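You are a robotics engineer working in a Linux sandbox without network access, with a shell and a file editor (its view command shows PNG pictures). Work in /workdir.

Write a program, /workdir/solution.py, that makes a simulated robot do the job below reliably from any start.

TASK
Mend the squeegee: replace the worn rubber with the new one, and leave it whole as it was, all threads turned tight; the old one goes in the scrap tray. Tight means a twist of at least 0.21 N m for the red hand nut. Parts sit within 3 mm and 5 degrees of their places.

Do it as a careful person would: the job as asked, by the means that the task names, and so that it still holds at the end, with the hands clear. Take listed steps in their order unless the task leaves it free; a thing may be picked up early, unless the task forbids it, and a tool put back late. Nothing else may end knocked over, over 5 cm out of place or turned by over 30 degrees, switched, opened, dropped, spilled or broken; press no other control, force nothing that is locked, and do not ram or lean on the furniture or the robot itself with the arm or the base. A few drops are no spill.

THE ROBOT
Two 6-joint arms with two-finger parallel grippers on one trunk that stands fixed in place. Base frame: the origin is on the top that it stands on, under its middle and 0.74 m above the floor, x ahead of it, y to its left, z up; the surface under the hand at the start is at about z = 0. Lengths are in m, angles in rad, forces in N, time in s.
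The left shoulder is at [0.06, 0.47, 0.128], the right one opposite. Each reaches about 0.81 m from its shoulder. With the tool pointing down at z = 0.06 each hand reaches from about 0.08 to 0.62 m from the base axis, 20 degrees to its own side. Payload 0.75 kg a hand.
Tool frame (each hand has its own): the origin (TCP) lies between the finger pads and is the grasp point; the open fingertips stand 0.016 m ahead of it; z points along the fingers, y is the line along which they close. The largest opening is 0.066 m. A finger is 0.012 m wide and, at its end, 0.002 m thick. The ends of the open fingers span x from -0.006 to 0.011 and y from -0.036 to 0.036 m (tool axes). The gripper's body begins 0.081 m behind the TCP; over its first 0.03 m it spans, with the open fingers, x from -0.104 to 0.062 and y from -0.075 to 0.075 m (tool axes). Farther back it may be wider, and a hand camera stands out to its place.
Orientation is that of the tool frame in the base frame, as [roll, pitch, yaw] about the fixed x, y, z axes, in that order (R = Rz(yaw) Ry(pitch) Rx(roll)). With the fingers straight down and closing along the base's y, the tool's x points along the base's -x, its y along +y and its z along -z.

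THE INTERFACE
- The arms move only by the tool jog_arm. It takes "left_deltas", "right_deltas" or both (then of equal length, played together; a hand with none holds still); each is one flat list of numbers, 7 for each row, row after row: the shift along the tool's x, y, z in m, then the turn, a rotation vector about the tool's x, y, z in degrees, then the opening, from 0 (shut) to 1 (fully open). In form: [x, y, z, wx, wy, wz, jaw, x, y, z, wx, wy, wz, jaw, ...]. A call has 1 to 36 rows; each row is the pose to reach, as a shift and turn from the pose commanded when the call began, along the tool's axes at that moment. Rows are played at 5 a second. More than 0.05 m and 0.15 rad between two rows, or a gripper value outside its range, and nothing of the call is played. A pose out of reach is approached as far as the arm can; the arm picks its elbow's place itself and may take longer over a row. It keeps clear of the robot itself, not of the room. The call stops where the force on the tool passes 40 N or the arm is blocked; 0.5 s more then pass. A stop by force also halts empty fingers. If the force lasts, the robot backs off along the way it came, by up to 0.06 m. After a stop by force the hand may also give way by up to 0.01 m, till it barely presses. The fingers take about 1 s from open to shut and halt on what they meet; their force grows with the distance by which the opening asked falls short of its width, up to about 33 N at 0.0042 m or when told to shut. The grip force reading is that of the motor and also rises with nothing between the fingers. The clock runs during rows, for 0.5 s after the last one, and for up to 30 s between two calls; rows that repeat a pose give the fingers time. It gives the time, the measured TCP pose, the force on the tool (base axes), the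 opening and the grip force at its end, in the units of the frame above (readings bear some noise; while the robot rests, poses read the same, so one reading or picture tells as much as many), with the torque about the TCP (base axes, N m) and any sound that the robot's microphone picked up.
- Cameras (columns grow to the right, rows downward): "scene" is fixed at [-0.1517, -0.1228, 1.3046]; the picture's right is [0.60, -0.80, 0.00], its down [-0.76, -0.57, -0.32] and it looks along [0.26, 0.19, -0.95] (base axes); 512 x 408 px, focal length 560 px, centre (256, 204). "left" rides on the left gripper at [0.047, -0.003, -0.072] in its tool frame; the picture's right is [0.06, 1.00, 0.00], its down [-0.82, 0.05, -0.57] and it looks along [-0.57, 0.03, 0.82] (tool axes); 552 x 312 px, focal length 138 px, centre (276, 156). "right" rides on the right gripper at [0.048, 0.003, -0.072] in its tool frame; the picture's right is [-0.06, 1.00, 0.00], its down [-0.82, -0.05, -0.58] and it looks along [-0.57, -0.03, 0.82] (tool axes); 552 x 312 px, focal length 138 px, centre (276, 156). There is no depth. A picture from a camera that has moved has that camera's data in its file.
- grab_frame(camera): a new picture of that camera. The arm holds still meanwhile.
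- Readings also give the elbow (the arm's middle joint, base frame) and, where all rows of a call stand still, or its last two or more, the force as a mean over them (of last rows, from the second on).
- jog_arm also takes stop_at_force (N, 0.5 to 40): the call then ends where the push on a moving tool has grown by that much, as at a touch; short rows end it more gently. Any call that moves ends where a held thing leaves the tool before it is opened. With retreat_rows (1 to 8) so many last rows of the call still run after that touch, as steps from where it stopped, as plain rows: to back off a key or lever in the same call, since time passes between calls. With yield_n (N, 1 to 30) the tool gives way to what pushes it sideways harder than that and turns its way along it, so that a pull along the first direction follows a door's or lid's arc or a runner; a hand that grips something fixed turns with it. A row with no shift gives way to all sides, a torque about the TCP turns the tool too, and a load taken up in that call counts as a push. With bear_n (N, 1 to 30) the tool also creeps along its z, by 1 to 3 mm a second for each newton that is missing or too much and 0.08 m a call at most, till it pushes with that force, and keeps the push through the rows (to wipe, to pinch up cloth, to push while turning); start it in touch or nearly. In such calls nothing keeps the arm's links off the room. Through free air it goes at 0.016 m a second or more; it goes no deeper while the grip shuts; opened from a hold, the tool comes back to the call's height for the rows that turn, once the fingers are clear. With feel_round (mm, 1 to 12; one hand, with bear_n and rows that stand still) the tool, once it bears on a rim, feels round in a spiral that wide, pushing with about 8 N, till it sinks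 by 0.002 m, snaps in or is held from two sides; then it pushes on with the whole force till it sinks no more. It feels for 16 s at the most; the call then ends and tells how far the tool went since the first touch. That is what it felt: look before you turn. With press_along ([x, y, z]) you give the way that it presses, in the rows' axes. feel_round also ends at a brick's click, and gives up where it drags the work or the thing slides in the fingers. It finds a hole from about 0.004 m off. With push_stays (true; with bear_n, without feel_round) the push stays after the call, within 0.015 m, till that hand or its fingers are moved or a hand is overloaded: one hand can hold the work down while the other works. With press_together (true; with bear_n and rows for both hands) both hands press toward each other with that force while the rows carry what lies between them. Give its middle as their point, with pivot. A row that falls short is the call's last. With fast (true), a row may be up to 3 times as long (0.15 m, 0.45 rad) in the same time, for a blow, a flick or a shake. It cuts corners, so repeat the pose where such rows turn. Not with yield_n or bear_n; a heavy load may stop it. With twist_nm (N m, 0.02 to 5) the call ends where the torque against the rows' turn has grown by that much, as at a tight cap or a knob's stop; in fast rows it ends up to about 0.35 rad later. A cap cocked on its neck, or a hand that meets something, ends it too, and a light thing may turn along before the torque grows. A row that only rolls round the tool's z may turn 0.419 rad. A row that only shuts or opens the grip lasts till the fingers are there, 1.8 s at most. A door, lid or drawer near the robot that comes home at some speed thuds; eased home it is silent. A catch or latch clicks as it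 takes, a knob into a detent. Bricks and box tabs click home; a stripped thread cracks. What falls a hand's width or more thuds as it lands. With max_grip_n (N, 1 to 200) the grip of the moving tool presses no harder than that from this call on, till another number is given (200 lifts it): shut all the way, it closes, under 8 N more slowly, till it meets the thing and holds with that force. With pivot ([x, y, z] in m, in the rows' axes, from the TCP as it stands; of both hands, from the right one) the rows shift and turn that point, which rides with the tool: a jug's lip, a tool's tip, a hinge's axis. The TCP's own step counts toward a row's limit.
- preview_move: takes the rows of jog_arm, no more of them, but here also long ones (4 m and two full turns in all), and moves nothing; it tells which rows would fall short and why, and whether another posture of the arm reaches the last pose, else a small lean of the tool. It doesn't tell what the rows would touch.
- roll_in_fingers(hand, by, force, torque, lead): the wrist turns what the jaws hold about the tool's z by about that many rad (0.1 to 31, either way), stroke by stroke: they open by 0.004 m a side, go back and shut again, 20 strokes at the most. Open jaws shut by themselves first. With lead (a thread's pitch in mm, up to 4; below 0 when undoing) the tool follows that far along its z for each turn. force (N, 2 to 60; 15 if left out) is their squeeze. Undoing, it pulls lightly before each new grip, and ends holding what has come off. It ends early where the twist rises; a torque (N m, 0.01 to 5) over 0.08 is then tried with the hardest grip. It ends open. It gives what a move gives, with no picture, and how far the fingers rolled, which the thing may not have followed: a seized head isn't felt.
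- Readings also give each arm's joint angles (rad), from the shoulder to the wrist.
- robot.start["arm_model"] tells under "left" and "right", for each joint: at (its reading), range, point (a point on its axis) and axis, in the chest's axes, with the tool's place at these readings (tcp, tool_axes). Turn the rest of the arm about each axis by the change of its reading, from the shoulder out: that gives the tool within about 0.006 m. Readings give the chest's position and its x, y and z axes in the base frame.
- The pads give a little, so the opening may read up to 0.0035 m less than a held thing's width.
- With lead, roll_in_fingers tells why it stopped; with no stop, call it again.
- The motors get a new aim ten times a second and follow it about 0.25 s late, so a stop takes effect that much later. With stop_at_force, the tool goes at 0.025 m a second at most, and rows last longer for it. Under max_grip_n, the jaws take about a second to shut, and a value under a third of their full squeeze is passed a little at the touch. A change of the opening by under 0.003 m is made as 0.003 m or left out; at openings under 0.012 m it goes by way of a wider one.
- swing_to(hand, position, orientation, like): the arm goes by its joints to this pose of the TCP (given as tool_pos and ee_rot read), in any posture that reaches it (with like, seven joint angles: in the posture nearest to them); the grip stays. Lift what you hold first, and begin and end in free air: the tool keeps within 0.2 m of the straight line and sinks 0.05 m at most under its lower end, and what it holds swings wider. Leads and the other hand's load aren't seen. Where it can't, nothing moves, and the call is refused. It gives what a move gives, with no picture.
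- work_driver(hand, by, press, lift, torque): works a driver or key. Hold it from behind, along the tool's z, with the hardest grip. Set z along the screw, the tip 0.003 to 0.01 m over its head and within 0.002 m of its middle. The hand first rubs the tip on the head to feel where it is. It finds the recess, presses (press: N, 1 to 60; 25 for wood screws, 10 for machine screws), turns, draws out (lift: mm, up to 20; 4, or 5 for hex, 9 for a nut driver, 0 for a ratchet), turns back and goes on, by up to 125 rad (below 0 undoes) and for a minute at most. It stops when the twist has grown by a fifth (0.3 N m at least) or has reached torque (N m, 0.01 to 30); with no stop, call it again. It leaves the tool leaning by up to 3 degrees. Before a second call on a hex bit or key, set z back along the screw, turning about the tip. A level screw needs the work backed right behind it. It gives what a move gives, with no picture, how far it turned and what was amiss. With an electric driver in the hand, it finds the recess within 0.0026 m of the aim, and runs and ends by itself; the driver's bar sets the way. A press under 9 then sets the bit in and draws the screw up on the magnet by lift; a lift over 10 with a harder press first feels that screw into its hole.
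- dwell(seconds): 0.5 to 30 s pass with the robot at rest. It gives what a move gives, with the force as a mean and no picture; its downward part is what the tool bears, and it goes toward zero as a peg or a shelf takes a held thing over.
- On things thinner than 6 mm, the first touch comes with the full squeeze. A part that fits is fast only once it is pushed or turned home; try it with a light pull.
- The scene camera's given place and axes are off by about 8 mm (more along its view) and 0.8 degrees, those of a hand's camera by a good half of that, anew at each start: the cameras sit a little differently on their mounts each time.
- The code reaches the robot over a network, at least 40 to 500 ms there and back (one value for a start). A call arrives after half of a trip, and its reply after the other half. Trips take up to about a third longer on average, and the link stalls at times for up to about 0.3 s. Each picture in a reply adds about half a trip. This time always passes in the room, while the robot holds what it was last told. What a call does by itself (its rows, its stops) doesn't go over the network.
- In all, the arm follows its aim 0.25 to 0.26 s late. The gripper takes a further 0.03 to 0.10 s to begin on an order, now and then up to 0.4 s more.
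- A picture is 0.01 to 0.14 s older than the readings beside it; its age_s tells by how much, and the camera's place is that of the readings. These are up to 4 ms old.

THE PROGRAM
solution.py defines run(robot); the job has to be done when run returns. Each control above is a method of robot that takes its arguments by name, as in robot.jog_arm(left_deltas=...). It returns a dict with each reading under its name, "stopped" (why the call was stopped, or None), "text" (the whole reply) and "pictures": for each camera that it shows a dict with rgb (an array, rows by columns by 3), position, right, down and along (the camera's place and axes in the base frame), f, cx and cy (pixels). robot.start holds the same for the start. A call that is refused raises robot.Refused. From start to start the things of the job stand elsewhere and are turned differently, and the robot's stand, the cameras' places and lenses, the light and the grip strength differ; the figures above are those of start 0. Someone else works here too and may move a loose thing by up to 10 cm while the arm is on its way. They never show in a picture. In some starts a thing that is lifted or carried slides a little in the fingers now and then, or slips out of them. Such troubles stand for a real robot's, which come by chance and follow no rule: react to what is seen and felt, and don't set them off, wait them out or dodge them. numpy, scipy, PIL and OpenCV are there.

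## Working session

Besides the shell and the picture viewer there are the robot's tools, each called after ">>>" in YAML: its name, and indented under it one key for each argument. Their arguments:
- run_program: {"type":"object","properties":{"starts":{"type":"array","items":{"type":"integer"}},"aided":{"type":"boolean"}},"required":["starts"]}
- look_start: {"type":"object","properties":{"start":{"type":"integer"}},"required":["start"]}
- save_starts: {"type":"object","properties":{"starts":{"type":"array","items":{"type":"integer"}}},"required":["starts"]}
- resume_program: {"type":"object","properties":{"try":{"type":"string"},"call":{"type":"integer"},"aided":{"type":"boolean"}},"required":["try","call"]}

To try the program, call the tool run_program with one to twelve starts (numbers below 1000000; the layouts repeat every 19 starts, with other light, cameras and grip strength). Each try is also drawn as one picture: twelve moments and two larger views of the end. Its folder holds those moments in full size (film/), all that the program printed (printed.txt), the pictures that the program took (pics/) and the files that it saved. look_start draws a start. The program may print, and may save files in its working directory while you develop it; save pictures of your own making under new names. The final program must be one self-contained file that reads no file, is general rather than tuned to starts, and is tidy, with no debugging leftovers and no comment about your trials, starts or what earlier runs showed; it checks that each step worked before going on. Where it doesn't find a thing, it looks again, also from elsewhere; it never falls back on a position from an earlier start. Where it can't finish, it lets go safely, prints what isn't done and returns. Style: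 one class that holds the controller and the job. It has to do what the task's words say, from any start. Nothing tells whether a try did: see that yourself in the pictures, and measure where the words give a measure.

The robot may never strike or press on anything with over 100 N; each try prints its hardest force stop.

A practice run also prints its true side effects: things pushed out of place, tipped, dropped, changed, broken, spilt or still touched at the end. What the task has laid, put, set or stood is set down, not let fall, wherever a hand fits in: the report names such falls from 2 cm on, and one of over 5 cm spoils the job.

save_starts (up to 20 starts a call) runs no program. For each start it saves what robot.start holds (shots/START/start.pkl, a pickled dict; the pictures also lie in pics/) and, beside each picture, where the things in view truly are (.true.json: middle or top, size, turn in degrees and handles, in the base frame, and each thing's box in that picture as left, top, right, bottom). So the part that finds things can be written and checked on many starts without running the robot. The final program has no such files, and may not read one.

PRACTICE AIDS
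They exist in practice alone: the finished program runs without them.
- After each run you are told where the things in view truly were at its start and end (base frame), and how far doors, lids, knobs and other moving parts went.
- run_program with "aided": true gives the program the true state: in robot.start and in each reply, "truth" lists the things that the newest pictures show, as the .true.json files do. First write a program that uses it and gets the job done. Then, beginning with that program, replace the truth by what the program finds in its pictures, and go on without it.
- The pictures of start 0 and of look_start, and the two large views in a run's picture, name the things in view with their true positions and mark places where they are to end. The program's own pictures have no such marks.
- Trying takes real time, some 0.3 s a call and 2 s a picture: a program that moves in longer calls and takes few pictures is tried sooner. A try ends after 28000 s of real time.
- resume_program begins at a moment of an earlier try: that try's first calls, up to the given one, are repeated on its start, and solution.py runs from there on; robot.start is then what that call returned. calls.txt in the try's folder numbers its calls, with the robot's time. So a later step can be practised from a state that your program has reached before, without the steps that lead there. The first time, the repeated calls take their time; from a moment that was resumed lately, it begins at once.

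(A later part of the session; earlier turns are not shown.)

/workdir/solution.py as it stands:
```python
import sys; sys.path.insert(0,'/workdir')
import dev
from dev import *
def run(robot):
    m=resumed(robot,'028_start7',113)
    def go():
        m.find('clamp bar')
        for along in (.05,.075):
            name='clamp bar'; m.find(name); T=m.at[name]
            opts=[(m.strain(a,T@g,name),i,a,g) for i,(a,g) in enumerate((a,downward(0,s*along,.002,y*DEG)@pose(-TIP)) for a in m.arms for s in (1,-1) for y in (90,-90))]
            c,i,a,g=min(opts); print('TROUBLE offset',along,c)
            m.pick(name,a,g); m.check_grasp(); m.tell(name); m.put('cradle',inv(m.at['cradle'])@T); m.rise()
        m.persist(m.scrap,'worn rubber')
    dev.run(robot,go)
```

```bash
cd /workdir && wc -l src/*.py && cat build.sh stress.sh lg.sh && cat src/a_geom.py
```

```text
  217 src/a_geom.py
  191 src/b_vision.py
  268 src/c_arm.py
  255 src/d_see.py
  431 src/e_job.py
 1362 total
#!/bin/bash
# build.sh [final]
cd /workdir && cat src/a_geom.py src/b_vision.py src/c_arm.py src/d_see.py src/e_job.py > mend.py
if [ "$1" = final ]; then cp mend.py solution.py; else printf "import sys; sys.path.insert(0,'/workdir')\nfrom dev import run\n" > solution.py; fi
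python3 -c "import mend"
#!/bin/bash
# stress.sh nut bar rubber seed
cd /workdir && ./build.sh && cat > solution.py <<EOF
import sys; sys.path.insert(0,'/workdir')
from dev import run, CFG
CFG['slip']={'left nut':$1,'right nut':$1,'clamp bar':$2,'worn rubber':$3,'new rubber':$3}; CFG['seed']=$4
EOF
#!/bin/bash
grep -h "STEP\|FAIL\|TROUBLE\|AT \|plan\|identify\|INJECT \|STOP\|Traceback\|Error\|SLID" /workdir/runs/$1*/dev.txt | grep -v "STOP INJ\|INJECTED slip$\|'play', 'send'" | cut -c1-${2:-165}
"""Replaces the worn rubber of a squeegee with the new one.

The hand cameras match simple solid models to the edges in their pictures. Each match places the things
and also teaches a Kalman filter how far the hand truly lies from where its motors read it.
"""
from functools import cache
from itertools import chain, product
from types import SimpleNamespace

import cv2
import numpy as np
from scipy.linalg import block_diag
from scipy.ndimage import uniform_filter1d
from scipy.optimize import least_squares, linprog
from scipy.spatial import ConvexHull
from scipy.spatial.transform import Rotation

MM, DEG = 1e-3, np.pi / 180
RANDOM = np.random.default_rng(0)


# Poses are 4 x 4 matrices; a small motion is a shift and a rotation vector, both in base axes.

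def spin(vector):
    return cv2.Rodrigues(np.array(vector, float))[0]


def pose(position=(0, 0, 0), rotation=np.eye(3)):
    T = np.eye(4)
    T[:3, :3], T[:3, 3] = rotation, position
    return T


def flat(x, y, z=0, yaw=0):
    return pose((x, y, z), spin((0, 0, yaw)))


def downward(x, y, z, yaw=0, lean=0):
    """A tool pose with the fingers down, leaning about the line along which they close."""
    return flat(x, y, z, yaw) @ pose(rotation=spin((0, np.pi + lean, 0)))


def lifted(T, height):
    return pose((0, 0, height)) @ T


def heading(T):
    return np.arctan2(-T[0, 1], T[1, 1])


def tilt(T):
    return np.arccos(np.clip(T[2, 2], -1, 1))


def apply(T, points):
    return points @ T[:3, :3].T + T[:3, 3]


def inv(T):
    return pose(-T[:3, :3].T @ T[:3, 3], T[:3, :3].T)


def nudged(T, motion, pivot=None):
    pivot = T[:3, 3] if pivot is None else pivot
    R = spin(motion[3:])
    return pose(pivot + motion[:3] - R @ pivot, R) @ T


def gap(A, B):
    """The motion that takes B to A."""
    return np.concatenate([A[:3, 3] - B[:3, 3], cv2.Rodrigues(A[:3, :3] @ B[:3, :3].T)[0].ravel()])


def size(vector):
    return np.linalg.norm(vector, axis=-1)


def leeway(xy, yaw=0, z=0, tilt=0):
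    """Standard deviations of a pose, from millimetres and degrees."""
    return np.array([xy * MM, xy * MM, z * MM, tilt * DEG, tilt * DEG, yaw * DEG])


# Models, in millimetres. A stuff's tint is its log red/green and log blue/green against the table, and their spread.

TINTS = {'table': (0, 0, .06), 'wood': (.30, -.36, .1), 'blue': (-.45, .85, .15), 'metal': (-.02, .13, .1),
         'mirror': (.1, 0, .3), 'orange': (.45, -.45, .25), 'green': (-.65, -.3, .15), 'red': (1, .1, .2),
         'brass': (.25, -.7, .2), 'grey': (-.04, .2, .08), 'hole': (0, .1, .7), 'hand': (0, .1, .1)}
STUFFS = list(TINTS)


def solid(stuff, corners, traced=True):
    """A convex solid: its planes, and its edges with the two planes that meet in each."""
    corners = np.array(corners, float) * MM
    hull = ConvexHull(corners)
    planes, face = np.unique(hull.equations.round(7), axis=0, return_inverse=True)
    face = face.ravel()
    edges = np.array([(*np.delete(hull.simplices[i], k), face[i], face[j]) for i, row in enumerate(hull.neighbors)
                      for k, j in enumerate(row) if i < j and face[i] != face[j]])
    return dict(stuff=STUFFS.index(stuff), planes=planes, edges=corners[edges[:, :2]], faces=edges[:, 2:], traced=traced)


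def box(stuff, xs, ys, zs, traced=True):
    return solid(stuff, [(x, y, z) for x in xs for y in ys for z in zs], traced)


def drum(stuff, x, y, zs, radius, sides=16):
    angles = np.arange(sides) * 2 * np.pi / sides
    return solid(stuff, [(x + radius * np.cos(a), y + radius * np.sin(a), z) for a in angles for z in zs])


def ridge(stuff, xs, ys, zs, radius):
    """A box with its upper edges rounded."""
    arc = np.radians([0, 30, 60, 90])
    ball = np.array([(np.cos(a) * np.cos(b), np.sin(a) * np.cos(b), np.sin(b)) for a in arc for b in arc])
    top = np.vstack([(xs[i], ys[j], zs[1]) + radius * (ball - 1) * (2 * i - 1, 2 * j - 1, 1) for i, j in np.ndindex(2, 2)])
    return solid(stuff, np.vstack([top, top * (1, 1, 0) + (0, 0, zs[0])]))


def plate(xs, ys, zs):
    return [box('metal', xs, ys, (zs[1] - .05, zs[1])), box('mirror', xs, ys, (zs[0], zs[1] - .05), False)]


def holes(top, x=0):
    return [drum('hole', x, y, (top - .01, top + .05), 5) for y in (-55, 55)]


def rubber(stuff, width=50):
    return [box(stuff, (-12 - width / 2, -12 + width / 2), (-100, 100), (0, 9))] + holes(9, 12 * (width / 50 - 1))


def trough(half_width, half_length, height, radius):
    """A floor and four walls, each with half of its two round corners."""
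    solids = [box('grey', (3 - half_width, half_width - 3), (3 - half_length, half_length - 3), (0, 4))]
    for side in (0, 90, 180, 270):
        arc = np.radians(side + np.array([-45, -22, -.01, .01, 22, 45]))
        out = np.c_[np.cos(arc), np.sin(arc)]
        rim = np.sign(out) * (half_width - radius, half_length - radius) + radius * out
        solids.append(solid('grey', [(x, y, z) for x, y in rim for z in (0, height)]))
    return solids


@cache
def fingers(width):
    """The gripper at this opening, as far as it hides things from its own camera."""
    finger = [(8.9, 0, 12.3), (-1.1, 0, 12.3), (8.9, 2, 12.3), (-1.1, 2, 12.3), (17.4, 0, -28.7), (17.4, 20.5, -28.7),
              (-18.1, 0, -33.7), (-18.1, 20, -33.7), (-28, 0, -58.7), (19, 0, -58.7), (19, 40, -58.7)]
    carriage = [(x, y, z) for y in (0, 45) for x, z in [(17, -29), (23, -38), (25, -48), (25, -66), (-26, -66)]]
    return [solid('hand', (np.array(part) + (0, width / MM / 2, 0)) * (1, side, 1), False)
            for part in (finger, carriage) for side in (1, -1)] + [box('hand', (-104, 10), (-75, 75), (-110, -76), False)]


@cache
def skin(width):
    """Points all over the outside of the gripper at this opening."""
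    finger = [(x, side * (width / MM / 2 + y), 12.3 - back) for back in range(0, 42, 6) for side in (1, -1)
              for x in (-1.1 - .41 * back, 4, 8.9 + .21 * back) for y in (0, 2 + .45 * back)]
    body = [(x, y, -81) for x in np.linspace(-104, 62, 9) for y in (-35, -12, 12, 35)]
    return np.array(finger + body + [(0, y, -81) for y in (-75, -55, 55, 75)]) * MM


NUT = [drum('red', 0, 0, (6, 16), 14.7, 24), drum('brass', 0, 0, (0, 16.05), 7.5)]
SHAPES = {
    'cradle': [box('wood', (-28.1, 89.8), (-125, 125), (.5, 12)), box('wood', (-28.1, -16.2), (-125, 125), (.5, 17)),
               box('wood', (20.1, 89.8), (101.3, 125), (12, 23.6)), box('wood', (20.1, 89.8), (-125, -101.3), (12, 23.6)),
               box('wood', (76.3, 89.8), (-101.3, 101.3), (12, 23.6))],
    'handle': plate((-15, 75), (-100, 100), (12, 20)) + [ridge('blue', (40, 75), (-100, 100), (20, 37.4), 6.1)]
    + [drum('mirror', 0, y, (20, 52), 3.5) for y in (-55, 55)],
    'worn rubber': rubber('orange'), 'new rubber': rubber('green'),
    'clamp bar': plate((-15, 15), (-100, 100), (0, 12)) + holes(12),
    'left nut': NUT, 'right nut': NUT, 'tray': trough(55, 125, 30, 10)}
CORNERS = {name: np.vstack([s['edges'] for s in solids]).reshape(-1, 3) for name, solids in SHAPES.items()}
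BOUNDS = {name: np.percentile(corners, (0, 100), axis=0) for name, corners in CORNERS.items()}
NUTS = ('left nut', 'right nut')

# Each part's place on the handle, whose frame lies at table level midway between the studs.
SEATS = {'worn rubber': flat(0, 0, .020), 'new rubber': flat(0, 0, .020), 'clamp bar': flat(0, 0, .029),
         'left nut': flat(0, .055, .041), 'right nut': flat(0, -.055, .041)}
STUD_TOP, PITCH, THREAD = .052, 1.25 * MM, 7.5 * MM
TRAY_FLOOR = .004
FAR = .34       # the table beyond is left to the leaflet

# What to search a picture for: stuff, the middle of its top face in the thing's frame, and that face's size.
MARKS = {'handle': ('blue', (.057, 0, .034), (.035, .2)), 'tray': ('grey', (0, 0, .02), (.11, .25)),
         'worn rubber': ('orange', (-.012, 0, .009), (.05, .2)), 'new rubber': ('green', (-.012, 0, .009), (.05, .2)),
         'clamp bar': ('metal', (0, 0, .012), (.03, .2)), **dict.fromkeys(NUTS, ('red', (0, 0, .011), (.028, .028)))}


def middle(name, T):
    return apply(T, np.array(MARKS[name][1]))


def lowest(name, T):
    return apply(T, CORNERS[name])[:, 2].min()


def turned(name, T, angle=np.pi):
    """The thing's pose after a turn about the upright through its middle."""
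    return nudged(T, np.r_[np.zeros(5), angle], middle(name, T))


def reversals(name, T):
    """The pose, and that with the thing's ends changed over."""
    return [T, nudged(T, np.r_[0, 0, 0, np.pi * T[:3, 2]], middle(name, T))]


def tipped(name, T, angle, yaw=0):
    """The thing at the same spot and level, but tilted by this angle."""
    U = flat(*middle(name, T), yaw) @ pose(rotation=spin((0, angle, 0))) @ pose(-np.array(MARKS[name][1]))
    return lifted(U, lowest(name, T) - lowest(name, U))


def alike(name, T):
    """The poses that come to the same for a thing."""
    if name not in NUTS:
        return [T] if name == 'new rubber' else reversals(name, T)
    rolls = np.arange(0, 360, 15) if 10 * DEG < tilt(T) < 170 * DEG else [0]
    return [turned(name, T, yaw * DEG) @ flat(0, 0, 0, roll * DEG) for yaw in range(0, 360, 45) for roll in rolls]
```

```bash
cd /workdir && cat src/b_vision.py
```

```text
# Pictures. A view holds a camera's pose T, focal length f, centre c and the picture rgb.

def project(view, points):
    local = apply(inv(view['T']), points)
    return local[..., :2] / np.maximum(local[..., 2:], 1e-4) * view['f'] + view['c']


def sample(image, pixels):
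    pixels = (pixels - .5).astype(np.float32)
    return cv2.remap(image, pixels[..., 0], pixels[..., 1], cv2.INTER_LINEAR, borderMode=cv2.BORDER_REPLICATE)


def in_frame(view, pixels):
    return ((pixels > 3) & (pixels < np.array(view['rgb'].shape[1::-1]) - 3)).all(-1)


def tint(rgb):
    level = np.log(rgb + 12)
    return level[..., ::2] - level[..., 1:2]


def cast(view, pixels, bodies):
    """Depth and stuff of what the bodies show at these pixels."""
    rays = np.c_[(pixels - view['c']) / view['f'], np.ones(len(pixels))]
    depth, stuff = np.full(len(rays), 1e9), np.zeros(len(rays), int)
    for body in bodies:
        camera = inv(body['T']) @ view['T']
        for s in body['solids']:
            normals = s['planes'][:, :3]
            slope = rays @ (normals @ camera[:3, :3]).T
            cut = -(normals @ camera[:3, 3] + s['planes'][:, 3]) / np.where(abs(slope) < 1e-12, 1e-12, slope)
            near, far = np.where(slope < 0, cut, 0).max(1), np.where(slope >= 0, cut, 1e9).min(1)
            hit = (near > 0) & (near < far) & (near < depth)
            depth[hit], stuff[hit] = near[hit], s['stuff']
    return depth, stuff


def outline(view, bodies):
    """Points on the visible edges of the bodies, with the stuffs expected on their two sides."""
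    marks = []
    for k, body in enumerate(bodies):
        eye = apply(inv(body['T']), view['T'][:3, 3])
        for s in body['solids']:
            if not (s['traced'] and body['traced']):
                continue
            front = (s['planes'][:, :3] @ eye + s['planes'][:, 3] > 0)[s['faces']]
            edges = apply(body['T'], s['edges'][front[:, 0] != front[:, 1]])
            ends = project(view, edges)
            for (a, b), count in zip(edges, np.minimum(size(ends[:, 1] - ends[:, 0]) / 3 + .75, 80).astype(int)):
                way = (b - a) / size(b - a)
                lengthwise = abs(way @ body['T'][:3, 1]) > .7
                marks += [(*(a + (b - a) * (i + .5) / count), *way, k, s['stuff'], lengthwise) for i in range(count)]
    marks = np.reshape(marks, (-1, 9))
    marks = marks[in_frame(view, project(view, marks[:, :3]))]
    point, (who, own, lengthwise) = marks[:, :3], marks[:, 6:].T.astype(int)
    pixel, distance = project(view, point), apply(inv(view['T']), point)[:, 2]
    tangent = project(view, point + 1e-4 * marks[:, 3:6]) - pixel
    tangent /= size(tangent)[:, None] + 1e-12
    normal = tangent[:, ::-1] * (1, -1)
    depth, stuff = cast(view, np.vstack([pixel + k * normal for k in (0, -2.5, -.4, .4, 2.5)]), bodies)
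    stuff = stuff.reshape(5, len(point))
    keep = ((distance > .01) & (depth[:len(point)] > distance - .002) & (stuff != STUFFS.index('hand')).all(0)
            & (stuff[1] == stuff[2]) & (stuff[2] != stuff[3]) & (stuff[3] == stuff[4]) & (stuff[2:4] == own).any(0))
    found = dict(point=point, who=who, lengthwise=lengthwise > 0, pixel=pixel, distance=distance, tangent=tangent,
                 normal=normal, sides=stuff[2:4].T)
    return {key: value[keep] for key, value in found.items()}


def likeness(edge, change):
    """How well changes of tint across the outline points, a row for each point, agree with the expected ones."""
    sides = np.array(list(TINTS.values()))[edge['sides']]
    wanted = (sides[:, 1, :2] - sides[:, 0, :2])[:, None]
    return np.exp(-(size(change - wanted) / (size(sides[:, :, 2])[:, None] + .3 * size(wanted))) ** 2 / 2)


def contrast(colours, edge, shifts, width):
    """A rough count of the outline points that lie on a fitting edge, for each column of shifts in the picture."""
    pixels, across = edge['pixel'][:, None] + shifts, width * edge['normal'][:, None]
    change = sample(colours, pixels + across) - sample(colours, pixels - across)
    return (likeness(edge, change[..., :2]) * np.clip(size(change) / .15 - .3, 0, 1)).sum(0)


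def edge_scores(view, edge, reach):
    """Places half a pixel apart across each outline point, and how well each shows the edge."""
    offsets = np.arange(-reach - 3, reach + 3.01, .5)
    line = edge['pixel'][:, None] + offsets[:, None] * edge['normal'][:, None]
    rgb = sum(sample(view['rgb'], line + k * edge['tangent'][:, None]) for k in (-1, 0, 1)) / 3
    slope = size(rgb[:, 2:] - rgb[:, :-2])[:, 4:-4]
    before, peak, after = slope[:, :-2], slope[:, 1:-1], slope[:, 2:]
    place = offsets[6:-6] + np.clip(.25 * (before - after) / np.minimum(before - 2 * peak + after, -1e-6), -.25, .25)
    tints = tint(uniform_filter1d(rgb, 3, axis=1))
    sharp = np.clip((peak - 4) / 10, 0, 1) * (peak >= before) * (peak > after)
    return place, sharp * likeness(edge, tints[:, 10:-2] - tints[:, 2:-10])


def flow(view, edge, bodies, pivot):
    """How the outline points move in the picture with a motion of the camera and one of each body."""
    slopes = np.concatenate([np.tile(np.eye(2) * view['f'], (len(edge['who']), 1, 1)),
                             (view['c'] - edge['pixel'])[..., None]], 2)
    slopes = slopes / edge['distance'][:, None, None] @ view['T'][:3, :3].T

    def about(centre):
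        return np.concatenate([slopes, np.cross((edge['point'] - centre)[:, None], slopes)], 2)

    held = np.array([body['held'] for body in bodies])[edge['who'], None, None]
    return np.concatenate([-about(pivot) * ~held] + [about(body['T'][:3, 3]) * (edge['who'] == k)[:, None, None]
                                                     for k, body in enumerate(bodies)], 2)


def fit(view, bodies, covariance, pivot):
    """Moves the camera (about the pivot) and the bodies, each within its leeway, till outlines and picture agree."""
    roots = [np.kron(np.eye(2), body['axes']) * body['leeway'] for body in bodies]
    spread = block_diag(covariance, *[root @ root.T for root in roots]) + 1e-14 * np.eye(6 * len(bodies) + 6)
    prior, root = np.linalg.inv(spread), np.linalg.cholesky(spread)
    blocks = [slice(k, k + 6) for k in range(0, len(spread), 6)]
    colours = cv2.GaussianBlur(np.dstack([tint(view['rgb']), np.log(view['rgb'].mean(2) + 12)]), (0, 0), .8)
    x, camera, placed = np.zeros(len(spread)), view, bodies
    for tolerance, scales in ((3.5, (1, .5)), (2.5, (.5, .2)), (2.5, ()), (1.8, ()), (1.2, ()), (.8, ()), (.6, ())):
        edge = outline(camera, placed)
        if not len(edge['who']):
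            return None
        motion = flow(camera, edge, placed, pivot + x[:3])
        J = np.einsum('ni,nij->nj', edge['normal'], motion)
        change = np.zeros(len(x))
        for scale, block in product(scales, blocks):
            doubt = size(J @ root[:, block]) * scale
            if doubt.max() > 1.5:
                draws = np.vstack([change, change + scale * RANDOM.standard_normal((400, 6)) @ root[:, block].T])
                part = np.flatnonzero(doubt > .01)
                shifts = (motion[part] @ draws.T).transpose(0, 2, 1)
                worth = contrast(colours, {key: value[part] for key, value in edge.items()}, shifts, tolerance)
                change = draws[(worth - ((draws + x) @ prior * (draws + x)).sum(1) / 2).argmax()]
        if not scales:
            place, score = edge_scores(view, edge, int(2 * tolerance + 1.5))
            for _ in range(4):
                off = place - (J @ change)[:, None]
                weight = score / (1 + (off / tolerance) ** 2) ** 2 / max(tolerance, 1) ** 2
                best = np.arange(len(J)), weight.argmax(1)
                information = J.T * weight[best] @ J + prior
                change = np.linalg.solve(information, J.T @ (weight * place)[best] - prior @ x)
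        x += change
        camera = dict(view, T=nudged(view['T'], x[:6], pivot))
        placed = [dict(body, T=nudged(nudged(body['T'], x[block]), x[:6] * body['held'], pivot))
                  for block, body in zip(blocks[1:], bodies)]
    return dict(edge, off=off[best], good=(abs(off[best]) < 1) & (score[best] > .15), bodies=placed, error=x[:6],
                covariance=np.linalg.inv(information)[:6, :6])


def search(view, name, level):
    """Likely poses of a thing lying at this level, by its colour and size, the likeliest first."""
    stuff, centre, extent = MARKS[name]
    cell = .003
    grid = np.stack(np.meshgrid(np.arange(-.06, .56, cell), np.arange(-.66, .66, cell), level + centre[2],
                                indexing='ij'), -1)[:, :, 0]
    pixels = project(view, grid)
    offset = grid - view['T'][:3, 3]
    seen = in_frame(view, pixels) & (sample(view['blind'], pixels) < .5) & (size(offset) < -2.6 * offset[..., 2])
    if seen.sum() < 500:
        return []
    rgb = sample(view['rgb'], pixels)
    light = rgb.mean(2)
    table = np.median(rgb[seen & (light >= np.median(light[seen]))], axis=0)
    *wanted, spread = TINTS[stuff]
    hue = tint(rgb) - tint(table)
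    like = np.exp(-(size(hue - wanted) / (spread + .3 * size(wanted))) ** 2 / 2)
    if stuff == 'grey':
        like = np.clip((.72 - light / table.mean()) / .15, 0, 1) * np.sqrt(like)
    elif stuff == 'metal':
        like = np.clip((hue[..., 1] - .02) / .06, 0, 1) * (like > .3) * (light > .35 * table.mean())
    elif stuff == 'red':
        like = np.clip((hue[..., 0] + np.minimum(hue[..., 1], 0) - .12) / .08, 0, 2)
    like = like * seen
    span = np.arange(-50, 51) * cell
    span = span[abs(span) < size(extent) / 2 + .015]
    offsets = np.stack(np.meshgrid(span, span, indexing='ij'), -1)
    yaws = np.arange(0, np.pi, 5 * DEG) if extent[1] > extent[0] else [0]
    scores = []
    for yaw in yaws:
        beyond = (abs(offsets @ spin((0, 0, yaw))[:2, :2]) - np.array(extent) / 2).max(2)
        inside, around = beyond < 0, (beyond > .004) & (beyond < .015)
        scores.append(sum(cv2.filter2D(image, -1, part / part.sum(), borderType=cv2.BORDER_CONSTANT)
                          for image, part in ((1.5 * like - .5 * seen, inside), (-like, around))))
    best, turn = np.max(scores, 0) * (grid[..., 0] < FAR + .08), np.argmax(scores, 0)
    poses, floor = [], np.clip(best.max() / 2, .15, .3)
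    while best.max() > floor and len(poses) < 3:
        peak = np.unravel_index(best.argmax(), best.shape)
        poses.append(flat(*grid[peak], yaws[turn[peak]]) @ pose(-np.array(centre)))
        best[size(grid - grid[peak]) < extent[1] / 2 + .01] = 0
    return poses
```

```bash
cd /workdir && cat src/c_arm.py
```

```text
# The robot.

SIDES = {'left': 1, 'right': -1}
JOINTS = [0, 1, 3, 4, 5, 6]
SLACK = np.array([3.5, 9, 6, 2.5, 1.5, 5]) * 1e-3      # how far each joint's aim must lead before it moves
WOBBLE = np.array([.0009] * 3 + [.004] * 3)            # the part of the hand's error that changes from place to place
OPEN, WRIST = .0659, 2.9
CRUISE = .088                                          # at this height hand and load clear the squeegee
POSTS = [((0, 0), .05), ((.06, .47), .1), ((.06, -.47), .1)]
TIP = np.array([3.85, 0, 12.3]) * MM
FINGER_EDGES = np.array([[[8.7, 2.05, 12.3], [17, 20.1, -28.7]], [[8.7, 0, 12.3], [-1, .1, 12.3]],
                         [[-1, .1, 12.3], [-17.95, 4.83, -33.7]]]) * MM
SLIDE = np.array([4 * MM, .7 * MM, 3 * MM, DEG, 5 * DEG, DEG])      # how a held thing may have shifted, in tool axes
CLEAR = .75                                            # a match of this merit leaves no doubt
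ATTITUDES = [(0, 0), (180, 0), *product((90, 45, 135), range(0, 360, 45))]      # tilt and yaw in which a nut may lie
TIGHT = .21


class Mender:
    """Controls the two arms, one at a time, and does the job. A step that fails raises RuntimeError."""

    def __init__(self, robot):
        self.robot, self.now = robot, robot.start
        self.arms = [self.new_arm(name, side, robot.start) for name, side in SIDES.items()]
        # For each arm: joint offsets, a shift and a wobble. Last: shift and turn of the frame that the cradle defines.
        spread = np.r_[.015, .01, .01, .04, .025, .055, [.003] * 3, [.0007] * 3, [.004] * 3]
        self.error, self.doubt = np.zeros(33), np.diag(np.r_[spread, spread, 1e-4, 1e-4, 1e-4] ** 2)
        self.anchor = np.array([.25, 0, 0])
        self.at = {}            # poses of the things that are known; that of the held one is in the tool frame
        self.lost = {}          # where things that have to be found again were last seen
        self.booked = {}        # table room kept free for a thing
        self.failed = []        # tool poses at which the last grasps went wrong
        self.gripped = None     # what the fingers are shut on
        self.held = None        # the same, once it is lifted
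        for self.arm in self.arms:
            self.observe(self.error_map(self.arm, self.joints())[:3], np.zeros(3), np.eye(3) * .005 ** 2)

    @staticmethod
    def new_arm(name, side, start):
        """An arm's model and state. The right arm's joints are counted the way of the left one's."""
        model, sense = start['arm_model'][name], np.array([side, 1, 1, side, 1, side])
        zero, axes, points, limits = (np.array(model[key])[JOINTS] for key in ('at', 'axis', 'point', 'range'))
        tool = pose(model['tcp'], Rotation.from_matrix(np.transpose(model['tool_axes'])).as_matrix())
        return SimpleNamespace(name=name, side=side, sense=sense, zero=sense * zero, axes=sense[:, None] * axes,
                               points=points, limits=limits, tool=tool, chest=pose(start['chest position']),
                               foot=points[0, :2], first=15 * (side < 0), jaw=1.0, lead=np.zeros(6), way=np.zeros(6),
                               slack=SLACK.copy(), mount=None, blind=None, eye=np.eye(4), parked=False)

    # Where the hand is

    def reading(self, key):
        return self.now[f'{self.arm.name}_{key}']

    def read_pose(self):
        return pose(self.reading('tool_pos'), Rotation.from_euler('xyz', self.reading('ee_rot')).as_matrix())

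    @staticmethod
    def forward(arm, angles):
        """The tool's pose as the motors would read it, and its Jacobian."""
        T, axes, points = arm.chest, [], []
        for angle, axis, point in zip(angles - arm.zero, arm.axes, arm.points):
            axes.append(T[:3, :3] @ axis)
            points.append(apply(T, point))
            R = spin(axes[-1] * angle)
            T = pose(points[-1] - R @ points[-1], R) @ T
        T = T @ arm.tool
        return T, np.hstack([np.cross(axes, T[:3, 3] - np.array(points)), axes]).T

    def inverse(self, arm, T, angles):
        for _ in range(25):
            reached, J = self.forward(arm, angles)
            miss = gap(T, reached)
            if abs(miss).max() < 1e-5:
                return angles
            change = np.linalg.solve(J.T @ J + 1e-7 * np.eye(6), J.T @ miss)
            angles = angles + change * min(1, .4 / abs(change).max())
        raise RuntimeError('a pose is out of reach')

    def joints(self):
        return self.inverse(self.arm, self.read_pose(), self.arm.sense * np.array(self.reading('joint angles'))[JOINTS])

    def error_map(self, arm, angles):
        """How the filter's state moves the true tool away from the read one."""
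        T, J = self.forward(arm, angles)
        H = np.zeros((6, 33))
        H[:, arm.first:arm.first + 15] = np.c_[J, np.eye(6)[:, :3], np.eye(6)]
        H[:2, 30:32] = np.eye(2)
        H[:, 32] = np.r_[np.cross((0, 0, 1), T[:3, 3] - self.anchor), 0, 0, 1]
        return H

    def observe(self, H, surprise, noise):
        gain = self.doubt @ H.T @ np.linalg.inv(H @ self.doubt @ H.T + noise)
        self.error, self.doubt = self.error + gain @ surprise, self.doubt - gain @ H @ self.doubt

    def tool(self):
        return nudged(self.read_pose(), self.error_map(self.arm, self.joints()) @ self.error)

    def aim(self, arm, T, angles):
        """Joint readings at which the tool truly is at T."""
        for _ in range(2):
            angles = self.inverse(arm, nudged(T, -self.error_map(arm, angles) @ self.error), angles)
        return angles

    def posture(self, arm, T):
        """As aim, but with the elbow up and all joints within their range."""
        out = (T[:3, 3] - .2 * T[:3, 2])[:2] - arm.foot
        angles = np.array([-np.arctan2(out[1], out[0]), .2, 1.4, 0, 1.4, 0])
        across = self.forward(arm, angles)[0][:3, 0]
        angles[5] = np.arctan2(across @ T[:3, 1], across @ T[:3, 0])
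        angles = self.aim(arm, T, angles)
        angles[5] = (angles[5] + np.pi) % (2 * np.pi) - np.pi
        if (angles < arm.limits[:, 0] + .03).any() or (angles > arm.limits[:, 1] - .03).any():
            raise RuntimeError('a pose is beyond the joints')
        return angles

    # Moving

    def send(self, rows, **options):
        self.arm.parked = False
        deltas = [float(value) for row in rows for value in (*row, self.arm.jaw)]
        self.now = self.robot.jog_arm(**{f'{self.arm.name}_deltas': deltas}, **options)
        stopped = self.now['stopped']
        if stopped:
            self.arm.lead = np.zeros(6)
        if self.held and not self.grips(self.held):
            name, self.held, self.gripped = self.held, None, None
            self.lost[name] = self.tool() @ self.at.pop(name)
            raise RuntimeError(f'the {name} slipped out of the fingers')
        if stopped and 'twist_nm' not in options:
            raise RuntimeError(stopped)

    def play(self, aims):
        """Takes the arm through these joint aims, of which the first is the present one."""
        poses = [self.forward(self.arm, aims[0])[0]]
        for before, after in zip(aims, aims[1:] + aims[-1:]):
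            move = gap(self.forward(self.arm, after)[0], poses[-1])
            parts = int(max(size(move[:3]) / .04, size(move[3:]) / .125)) + 1
            poses += [self.forward(self.arm, angles)[0] for angles in np.linspace(before, after, parts + 1)[1:]]
        for k in range(0, len(poses) - 1, 20):
            moves = [gap(inv(poses[k]) @ T, np.eye(4)) for T in poses[k + 1:k + 21]]
            self.send([(*move[:3], *np.degrees(move[3:])) for move in moves])

    def step(self, goal, share=1.0, free=True):
        """One straight move towards the goal, each joint's aim leading by the slack of its friction."""
        arm, here, start = self.arm, self.tool(), self.joints()
        goal = nudged(here, gap(goal, here) * share) if share < 1 else goal
        end = self.posture(arm, goal)
        swing = np.arccos(np.clip(here[:3, 2] @ goal[:3, 2], -1, 1))
        motion = np.r_[goal[:3, 3] - here[:3, 3], np.cross(here[:3, 2], goal[:3, 2]) / np.sinc(swing / np.pi)]
        count = int(max(size(motion[:3]) / .027, (abs(end - start)[[0, 3, 5]].sum() + size(motion[3:])) / .1)) + 1
        way_points, angles = [], start
        for k in range(1, count):
            angles = self.aim(arm, nudged(here, motion * k / count), angles)
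            way_points.append(np.r_[angles[:5], start[5] + (end[5] - start[5]) * k / count])
        lead, aims = arm.lead, [start + arm.lead]
        for before, after in zip([start] + way_points, way_points + [end]):
            way = np.sign(after - before) * (abs(after - before) > np.array([5, 5, 5, 10, 10, 15]) * 1e-4)
            lead = np.where(way != 0, way * np.maximum(arm.slack, way * lead), lead)
            aims.append(after + lead)
        self.play(aims)
        reached = self.joints()
        lead = aims[-1] - reached
        if free:
            moved = (way * (reached - start) > 1.5e-3) | (abs(after - before) > .01)
            learnt = np.clip(arm.slack + .15 * (way * lead - arm.slack), .6 * SLACK, 1.8 * SLACK)
            arm.slack = np.where(moved & (way * arm.way < 0) & (count == 1), learnt, arm.slack)
            lead = np.where(moved, way * arm.slack, np.clip(lead, -2.5 * arm.slack, 2.5 * arm.slack))
            arm.way = np.where(moved, way, arm.way)
        arm.lead = lead

    def settle(self, goal, tolerance=.001):
        for k in range(7):
            miss = gap(goal, self.tool())
            if size(miss[:3]) < tolerance and size(miss[3:]) < 12 * tolerance:
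                return
            self.step(goal, share=.7 if k else 1)

    def aloft(self, T):
        """The tool pose, raised till hand and load clear all that lies on the table."""
        top = max([STUD_TOP + .02 * bool(self.lost)]
                  + [apply(U, CORNERS[name])[:, 2].max() for name, U in self.at.items() if name != self.held])
        bottom = apply(T, skin(OPEN))[:, 2].min()
        if self.held:
            bottom = min(bottom, lowest(self.held, T @ self.at[self.held]))
        return lifted(T, max(0, CRUISE - T[2, 3], top + .012 - bottom))

    def rise(self):
        goal = self.aloft(self.tool())
        if goal[2, 3] > self.tool()[2, 3] + .005:
            self.step(goal)

    def travel(self, goal):
        """Goes up, across and to the goal, or to a safe height over it. A long load is turned where it has room."""
        self.rise()
        here, goal = self.tool(), self.aloft(goal)
        if self.held and self.held not in NUTS and abs(gap(goal, here)[5]) > 25 * DEG:
            height = max(here[2, 3], goal[2, 3])
            places = [np.array([x, self.arm.side * y, height]) for x in (.2, .24) for y in np.arange(0, .31, .05)]
            place = min(places, key=lambda p: size(p - here[:3, 3]) + size(p - goal[:3, 3]) / 2)
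            self.step(pose(place, here[:3, :3]))
            self.step(pose(place, goal[:3, :3]))
        self.step(goal)

    def sink(self, goal, depth=0.0, stride=.002):
        """Feels its way down till it is this deep under the goal or something bears the hand. Gives the height left."""
        height, owed, forces = self.tool()[2, 3] - goal[2, 3], 0, [2]
        for _ in range(60):
            if height < .0006 - depth:
                break
            asked = min(stride, height + depth + .0003)
            self.step(lifted(goal, height - asked), free=False)
            done = height - (self.tool()[2, 3] - goal[2, 3])
            height, force = height - done, self.reading('ft_force')[2]
            owed = max(0, asked - done) + (owed if done < asked / 2 else 0)
            if owed > .006 or (owed > .0025 and force > np.median(forces) + 4.5):
                break
            if done > asked / 2:
                forces.append(force)
        return height

    def roll(self, to, lead=0.0, pace=.4, **options):
        """Rolls the wrist to this angle, following a thread of this lead. Gives the angle rolled, clockwise from above."""
        arm, start = self.arm, self.joints()
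        count = int(abs(start[5] - to) / pace) + 1
        angles = np.r_[1:count + 1, count] * (start[5] - to) / count
        advances = lead * angles / (2 * np.pi)
        aim = self.inverse(arm, self.read_pose() @ pose((0, 0, advances[-1])), start) + arm.lead
        aim[5] += to - start[5]
        self.send([(0, 0, advance, 0, 0, np.degrees(angle)) for advance, angle in zip(advances, angles)], **options)
        if not self.now['stopped']:
            arm.lead = aim - self.joints()
        return start[5] - self.joints()[5]

    def jaws(self, width, **options):
        """Moves the fingers. Before they let go, the arm stops pushing, so that it does not jump."""
        arm = self.arm
        if self.gripped:
            self.play([self.joints() + arm.lead, self.joints()])
            arm.lead = np.zeros(6)
        aim = self.joints() + arm.lead
        arm.jaw, self.gripped = min(1.0, width / OPEN), None
        self.send([(0,) * 6] * 3, **options)
        arm.lead = aim - self.joints()

    def grips(self, name):
        return -.005 < self.reading('width') - np.ptp(BOUNDS[name][:, 0]) < .003

    def park(self):
        if not self.arm.parked:
            self.travel(downward(.28, .38 * self.arm.side, .25))
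            self.arm.parked = True

    def use(self, arm):
        """Makes this arm the working one, with the other out of its way."""
        for self.arm in self.arms:
            if self.arm is not arm:
                self.park()
        self.arm = arm

    def nearest_arm(self, point):
        return min(self.arms, key=lambda arm: size(point[:2] - arm.foot))

    def facing(self, point, height):
        """The tool over a point, with its camera towards the shoulder."""
        out = point[:2] - self.arm.foot
        return downward(*point[:2], height, np.arctan2(out[1], out[0]))
```

```bash
cd /workdir && cat src/d_see.py
```

```text
    # Seeing

    def picture(self):
        return self.robot.grab_frame(camera=self.arm.name)['pictures'][self.arm.name]

    def calibrate(self):
        """Finds where the camera sits on the hand from the open fingers, which stay dark in all its pictures."""
        greys = [self.robot.start['pictures'][self.arm.name]['rgb'].mean(2)]
        self.jaws(OPEN)
        for x, y, yaw in ((.3, .3, 0), (.25, .2, -1), (.3, .4, .5), (.3, .25, -.5)):
            self.travel(downward(x, y * self.arm.side, .25, yaw * self.arm.side))
            picture = self.picture()
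            greys.append(picture['rgb'].mean(2))
            if len(greys) > 2 and self.fit_mount(picture, np.max(greys, 0).astype(np.float32)):
                return
        raise RuntimeError(f'the {self.arm.name} camera does not show its fingers')

    def fit_mount(self, picture, grey):
        axes = Rotation.from_matrix(np.transpose([picture[key] for key in ('right', 'down', 'along')])).as_matrix()
        given = inv(self.read_pose()) @ pose(picture['position'], axes)
        marks = [(a + t * (b - a), b - a, -side if k else side) for side in (1, -1)
                 for k, (a, b) in enumerate((FINGER_EDGES + (0, self.reading('width') / 2, 0)) * (1, side, 1))
                 for t in (np.linspace(.3, .7, 3) if k == 1 else np.linspace(.12, .92, 14))]
        points, ways, outward = map(np.array, zip(*marks))

        def pixels(motion=np.zeros(6), shift=0):
            return project(dict(T=nudged(given, motion), f=picture['f'], c=(picture['cx'], picture['cy'])), points + shift)

        tangent = pixels(shift=ways * 1e-3) - pixels()
        normal = tangent[:, ::-1] * (1, -1) * (outward / size(tangent))[:, None]
        shifts = np.mgrid[-14:15:2, -10:11:2, -14:15:2].reshape(3, -1).T * MM
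        tried, soft = pixels(shift=-shifts[:, None]), cv2.GaussianBlur(grey, (0, 0), 1.5)
        contrast = (sample(soft, tried + 3 * normal) - sample(soft, tried - 3 * normal)).sum(1)
        motion = np.r_[shifts[contrast.argmax()], 0, 0, 0]
        for reach in (7, 4, 3):
            offsets = np.arange(-reach, reach + .01, .25)
            line = sample(grey, pixels(motion)[:, None] + offsets[:, None] * normal[:, None])
            rise = line[:, 8:] - line[:, :-8]
            weight = np.clip(rise - rise.max(1)[:, None] / 2, 0, None) + 1e-9
            edge, clear = pixels(motion) + normal * (weight @ offsets[4:-4] / weight.sum(1))[:, None], rise.max(1) > 30
            motion = least_squares(lambda m: np.r_[((pixels(m) - edge) * normal).sum(1) * clear / .3, m / .006],
                                   motion, loss='soft_l1', x_scale=1e-3).x
        self.arm.mount = nudged(given, motion)
        self.arm.blind = cv2.dilate((grey < .55 * np.percentile(grey, 80)).astype(np.float32), np.ones((5, 5)))
        return np.mean(clear & (abs(((pixels(motion) - edge) * normal).sum(1)) < .5)) > .8

    def snap(self):
        """A new view. The farther the hand has come, the less of its last wobble is left."""
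        picture, arm = self.picture(), self.arm
        keep = np.exp(-.1 - size(gap(self.read_pose(), arm.eye) * (1, 1, 1, .05, .05, .05)) / .08)
        arm.eye, wobble = self.read_pose(), arm.first + np.arange(9, 15)
        self.error[wobble] *= keep
        self.doubt[wobble] *= keep
        self.doubt[:, wobble] *= keep
        self.doubt[wobble, wobble] += (1 - keep ** 2) * WOBBLE ** 2
        return dict(T=self.tool() @ arm.mount, f=picture['f'], c=np.array([picture['cx'], picture['cy']]),
                    rgb=picture['rgb'].astype(np.float32), blind=arm.blind)

    def place(self, name):
        return self.tool() @ self.at[name] if name == self.held else self.at[name]

    def solids(self, name):
        """A thing's model; rubber gives in the grip."""
        if name == self.gripped and 'rubber' in name:
            return rubber(MARKS[name][0], self.reading('width') / MM + .5)
        return SHAPES[name]

    def scan(self, view, pixels, skipped=None):
        """Depth and stuff of the known things that lie on the table, at these pixels."""
        return cast(view, pixels, [dict(T=T, solids=SHAPES[name]) for name, T in self.at.items()
                                   if name not in (self.held, skipped)])

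    def tops(self, points, skipped=None):
        """How high the known things reach at these places."""
        above = dict(T=downward(0, 0, 100), f=100, c=np.zeros(2))
        return np.maximum(0, 100 - self.scan(above, project(above, points), skipped)[0])

    def rest(self, name, T):
        """The pose in which a level thing comes to lie when it is let down on what is there."""
        low, high = BOUNDS[name]
        spots = np.mgrid[low[0] + .003:high[0] - .002:.003, low[1] + .003:high[1] - .002:.003].reshape(2, -1).T
        plane = np.c_[spots, np.ones(len(spots))]
        heights = self.tops(apply(T, plane * (1, 1, 0)), name)
        across, along, level = linprog(plane.mean(0), -plane, -heights, bounds=(None, None)).x
        return flat(*T[:2, 3], level, heading(T)) @ pose(rotation=spin(np.arctan([along, -across, 0])))

    def match(self, view, loose, guesses=(), only=None):
        """Fits the known and the guessed things, or only one, to a view. Tells for each what share of its edges is there."""
        tool, H = self.tool(), self.error_map(self.arm, self.joints())
        places = {name: self.place(name) for name in self.at} | dict(guesses)
        loose = {'cradle': leeway(0), self.held: SLIDE / 8} | loose
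        bodies = [dict(T=T, solids=self.solids(name), held=name == self.held, leeway=loose.get(name, leeway(.8, .4)),
                       axes=tool[:3, :3] if name == self.held else np.eye(3), traced=only in (None, name))
                  for name, T in places.items()]
        hand = dict(T=tool, solids=fingers(self.reading('width')), held=True, leeway=leeway(0), axes=np.eye(3), traced=False)
        found = fit(dict(view, T=tool @ self.arm.mount), bodies + [hand], H @ self.doubt @ H.T, tool[:3, 3])
        result = SimpleNamespace(found=found, H=H, places=places, loose=loose,
                                 share=dict.fromkeys(places, 0), sure=dict.fromkeys(places, 0))
        for k, name in enumerate(places if found else ()):
            good, lengthwise = (found[key][found['who'] == k] for key in ('good', 'lengthwise'))
            places[name] = found['bodies'][k]['T']
            result.share[name] = good.sum() / (len(good) + 4)
            result.sure[name] = min(good[part].sum() / (part.sum() + 2) for part in (lengthwise, ~lengthwise))
        return result

    def adopt(self, result):
        """Learns the hand's error and the things' places from a match."""
        if max(result.share.values()) < .4:
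            return
        before = result.H @ self.doubt @ result.H.T
        gain = self.doubt @ result.H.T @ np.linalg.inv(before)
        self.error = self.error + gain @ result.found['error']
        self.doubt = self.doubt + gain @ (result.found['covariance'] - before) @ gain.T
        for name, T in result.places.items():
            if result.share[name] > (.4 if name in result.loose else .7):
                self.at[name] = inv(self.tool()) @ T if name == self.held else T

    def look(self, loose=()):
        result = self.match(self.snap(), dict(loose))
        self.adopt(result)
        return result

    def lookout(self, point, height, yaw=None):
        """Brings the camera over a point, or as near to it as is easy; if asked, with its wide way along a thing."""
        out = point[:2] - self.arm.foot
        point = self.arm.foot + out * np.clip(size(out) + min(.02, (height - CRUISE) / 3), .2, .5) / size(out)
        point[0] = np.clip(point[0], .14, FAR + height / 3)
        goal = self.facing(point, height)
        if yaw is not None:
            goal = downward(*point, height, heading(goal) + (yaw - heading(goal) + np.pi / 2) % np.pi - np.pi / 2)
        self.travel(goal)

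    def find_squeegee(self):
        """Finds the squeegee with the working hand, and learns from it how that hand errs."""
        seats = {'cradle': np.eye(4), 'handle': np.eye(4)} | {name: T for name, T in SEATS.items() if name != 'new rubber'}
        for x, y in ((.25, .05), (.3, .2), (.18, -.1), (.35, 0), (.2, .3)):
            self.lookout(np.array([x, y * self.arm.side]), .24)
            view, state, tries = self.snap(), (self.error, self.doubt, self.anchor), []
            for seen in [T for guess in search(view, 'handle', 0) for T in reversals('handle', guess)]:
                cradle = self.at.get('cradle', seen)
                if 'cradle' not in self.at:
                    self.anchor, self.doubt = seen[:3, 3], self.doubt + np.diag(np.r_[np.zeros(30), .03, .03, .1] ** 2)
                H = self.error_map(self.arm, self.joints())
                H[:3] += np.cross(H[3:].T, seen[:3, 3] - self.tool()[:3, 3]).T
                self.observe(H[[0, 1, 5]], gap(cradle, seen)[[0, 1, 5]], np.diag([.004, .004, 3 * DEG]) ** 2)
                result = self.match(view, {}, {name: cradle @ T for name, T in seats.items()})
                if abs(gap(cradle, seen)[5]) < 20 * DEG:
                    merit = np.mean([result.share[name] for name in ('cradle', 'worn rubber', *NUTS)])
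                    tries.append((merit, result, (self.error, self.doubt, self.anchor)))
                self.error, self.doubt, self.anchor = state
            merit, result, state = max(tries, key=lambda t: t[0], default=(0, None, None))
            if merit > .45:
                self.error, self.doubt, self.anchor = state
                self.at = result.places | self.at
                self.adopt(result)
                break
        else:
            raise RuntimeError('the squeegee is nowhere to be seen')
        near = apply(self.at['cradle'], np.array([.02, .03 * self.arm.side, 0]))
        self.lookout(near, .17)
        self.look()
        over = lifted(self.tool(), -.04)
        for roll in (-1, 1):
            self.travel(over @ flat(0, 0, 0, roll))
            result = self.look()
        if result.share['cradle'] < .5:
            raise RuntimeError('the squeegee does not look as expected')

    @staticmethod
    def freedom(name, T):
        """How far a thing may be from where it seems: only along the table if it lies flat on that, else every way."""
        if size(T[:2, 2]) < .02 and lowest(name, T) < .001:
            return leeway(2, 1.5)
        return leeway(2, 8, 3, 8) if name in NUTS else leeway(2, 1.5, 3, 2)

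    def guesses(self, view, name):
        """Poses for a thing where its colour shows, other than on known things: on the table first, then on top of them."""
        rows, columns = view['blind'].shape
        stuff = self.scan(view, np.mgrid[1:columns:2, 1:rows:2].T.reshape(-1, 2))[1].reshape(rows // 2, -1)
        known = cv2.resize((stuff == STUFFS.index(MARKS[name][0])).astype(np.float32), (columns, rows))
        view = dict(view, blind=np.maximum(view['blind'], cv2.dilate(known, np.ones((3, 3)))))
        if name == 'tray':
            yield from search(view, name, 0)
            return
        for level in (0, .015, .03, .045):
            for seen in search(view, name, level):
                lying = self.rest(name, seen)
                lift = middle(name, lying)[2] - MARKS[name][1][2]
                for T in [seen] * (level == 0) + [lying] * int(lift > .002 and abs(lift - level) < .012):
                    if name in NUTS:
                        attitudes = ATTITUDES if size(gap(T, view['T'])[:3]) < .21 else ATTITUDES[:2]
                        yield from (tipped(name, T, angle * DEG, yaw * DEG) for angle, yaw in attitudes)
                    else:
                        yield from reversals(name, T) if 'rubber' in name else [T]

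    def weigh(self, view, name, T, scale=1, alone=True):
        """Matches a thing from this pose on. The merit is the share of its edges that are there; flat poses are favoured."""
        freedom = self.freedom(name, T)
        result = self.match(view, {name: scale * freedom}, {name: T}, name if alone else None)
        result.T = result.places[name]
        result.merit = (result.share[name] + result.sure[name]) / 2 - .06 * (freedom[2] > 0) - (lowest(name, result.T) < -.005)
        return result

    def identify(self, view, name, T):
        """The best match for a thing in a view, at this pose or wherever its colour shows."""
        results = [self.weigh(view, name, T)]
        if name in NUTS:
            results.append(self.weigh(view, name, tipped(name, T, np.pi - tilt(T), np.arctan2(-T[1, 2], -T[0, 2]))))
        for guess in self.guesses(view, name) if max(result.merit for result in results) < CLEAR else ():
            results.append(self.weigh(view, name, guess, 2))
            if CLEAR > results[-1].merit > .3:
                results.append(self.weigh(view, name, results[-1].T))
            if results[-1].merit > CLEAR + .1:
                break
        return self.weigh(view, name, max(results, key=lambda result: result.merit).T, alone=False)

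    def regard(self, name, T, height):
        """Looks down on a pose with the nearer hand, each time from a little elsewhere, and identifies the thing."""
        self.use(self.nearest_arm(T[:3, 3]))
        if self.arm.jaw < 1:
            self.rise()
            self.jaws(OPEN)
        aside = np.r_[RANDOM.uniform(-.1, .1, 2) * height, 0]
        yaw = None if height < .12 else heading(T) + RANDOM.uniform(-.15, .15)
        self.lookout(middle(name, T) + aside, height, yaw)
        return self.identify(self.snap(), name, self.lost.get(name, T))

    def confirm(self, name, T):
        """Tells whether a thing shows clearly from close by. One that is not flat on the table must do so twice alike."""
        for height in (.09, .1, .09) if name in NUTS else (.16, .19, .15):
            self.lost[name] = T
            result = self.regard(name, T, height)
            if result.merit < .25:
                return False
            moved = size(middle(name, result.T) - middle(name, T))
            if result.merit > .55 and moved < (.008 if result.loose[name][2] else .02 if name in NUTS else .05):
                self.adopt(result)
                del self.lost[name]
                return True
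            T = result.T
        return False

    def find(self, name):
        """Looks for a thing where it was last seen, then sweeps the table from there on."""
        last = self.at.pop(name, self.lost.get(name))
        if last is not None and self.confirm(name, last):
            return
        stops = [flat(x, y * side, 0, np.pi / 2) for x, y in ((.27, .07), (.27, .25), (.27, .43), (.14, .16)) for side in (1, -1)]
        stops.sort(key=lambda stop: size(gap(stop, self.tool() if last is None else last)[:2]))
        for stop in [last] * (last is not None) + stops:
            hint = self.regard(name, stop, .18 if name in NUTS else .26)
            if hint.merit > (.1 if name in NUTS else .3) and self.confirm(name, hint.T):
                return
        raise RuntimeError(f'the {name} is nowhere to be seen')
```

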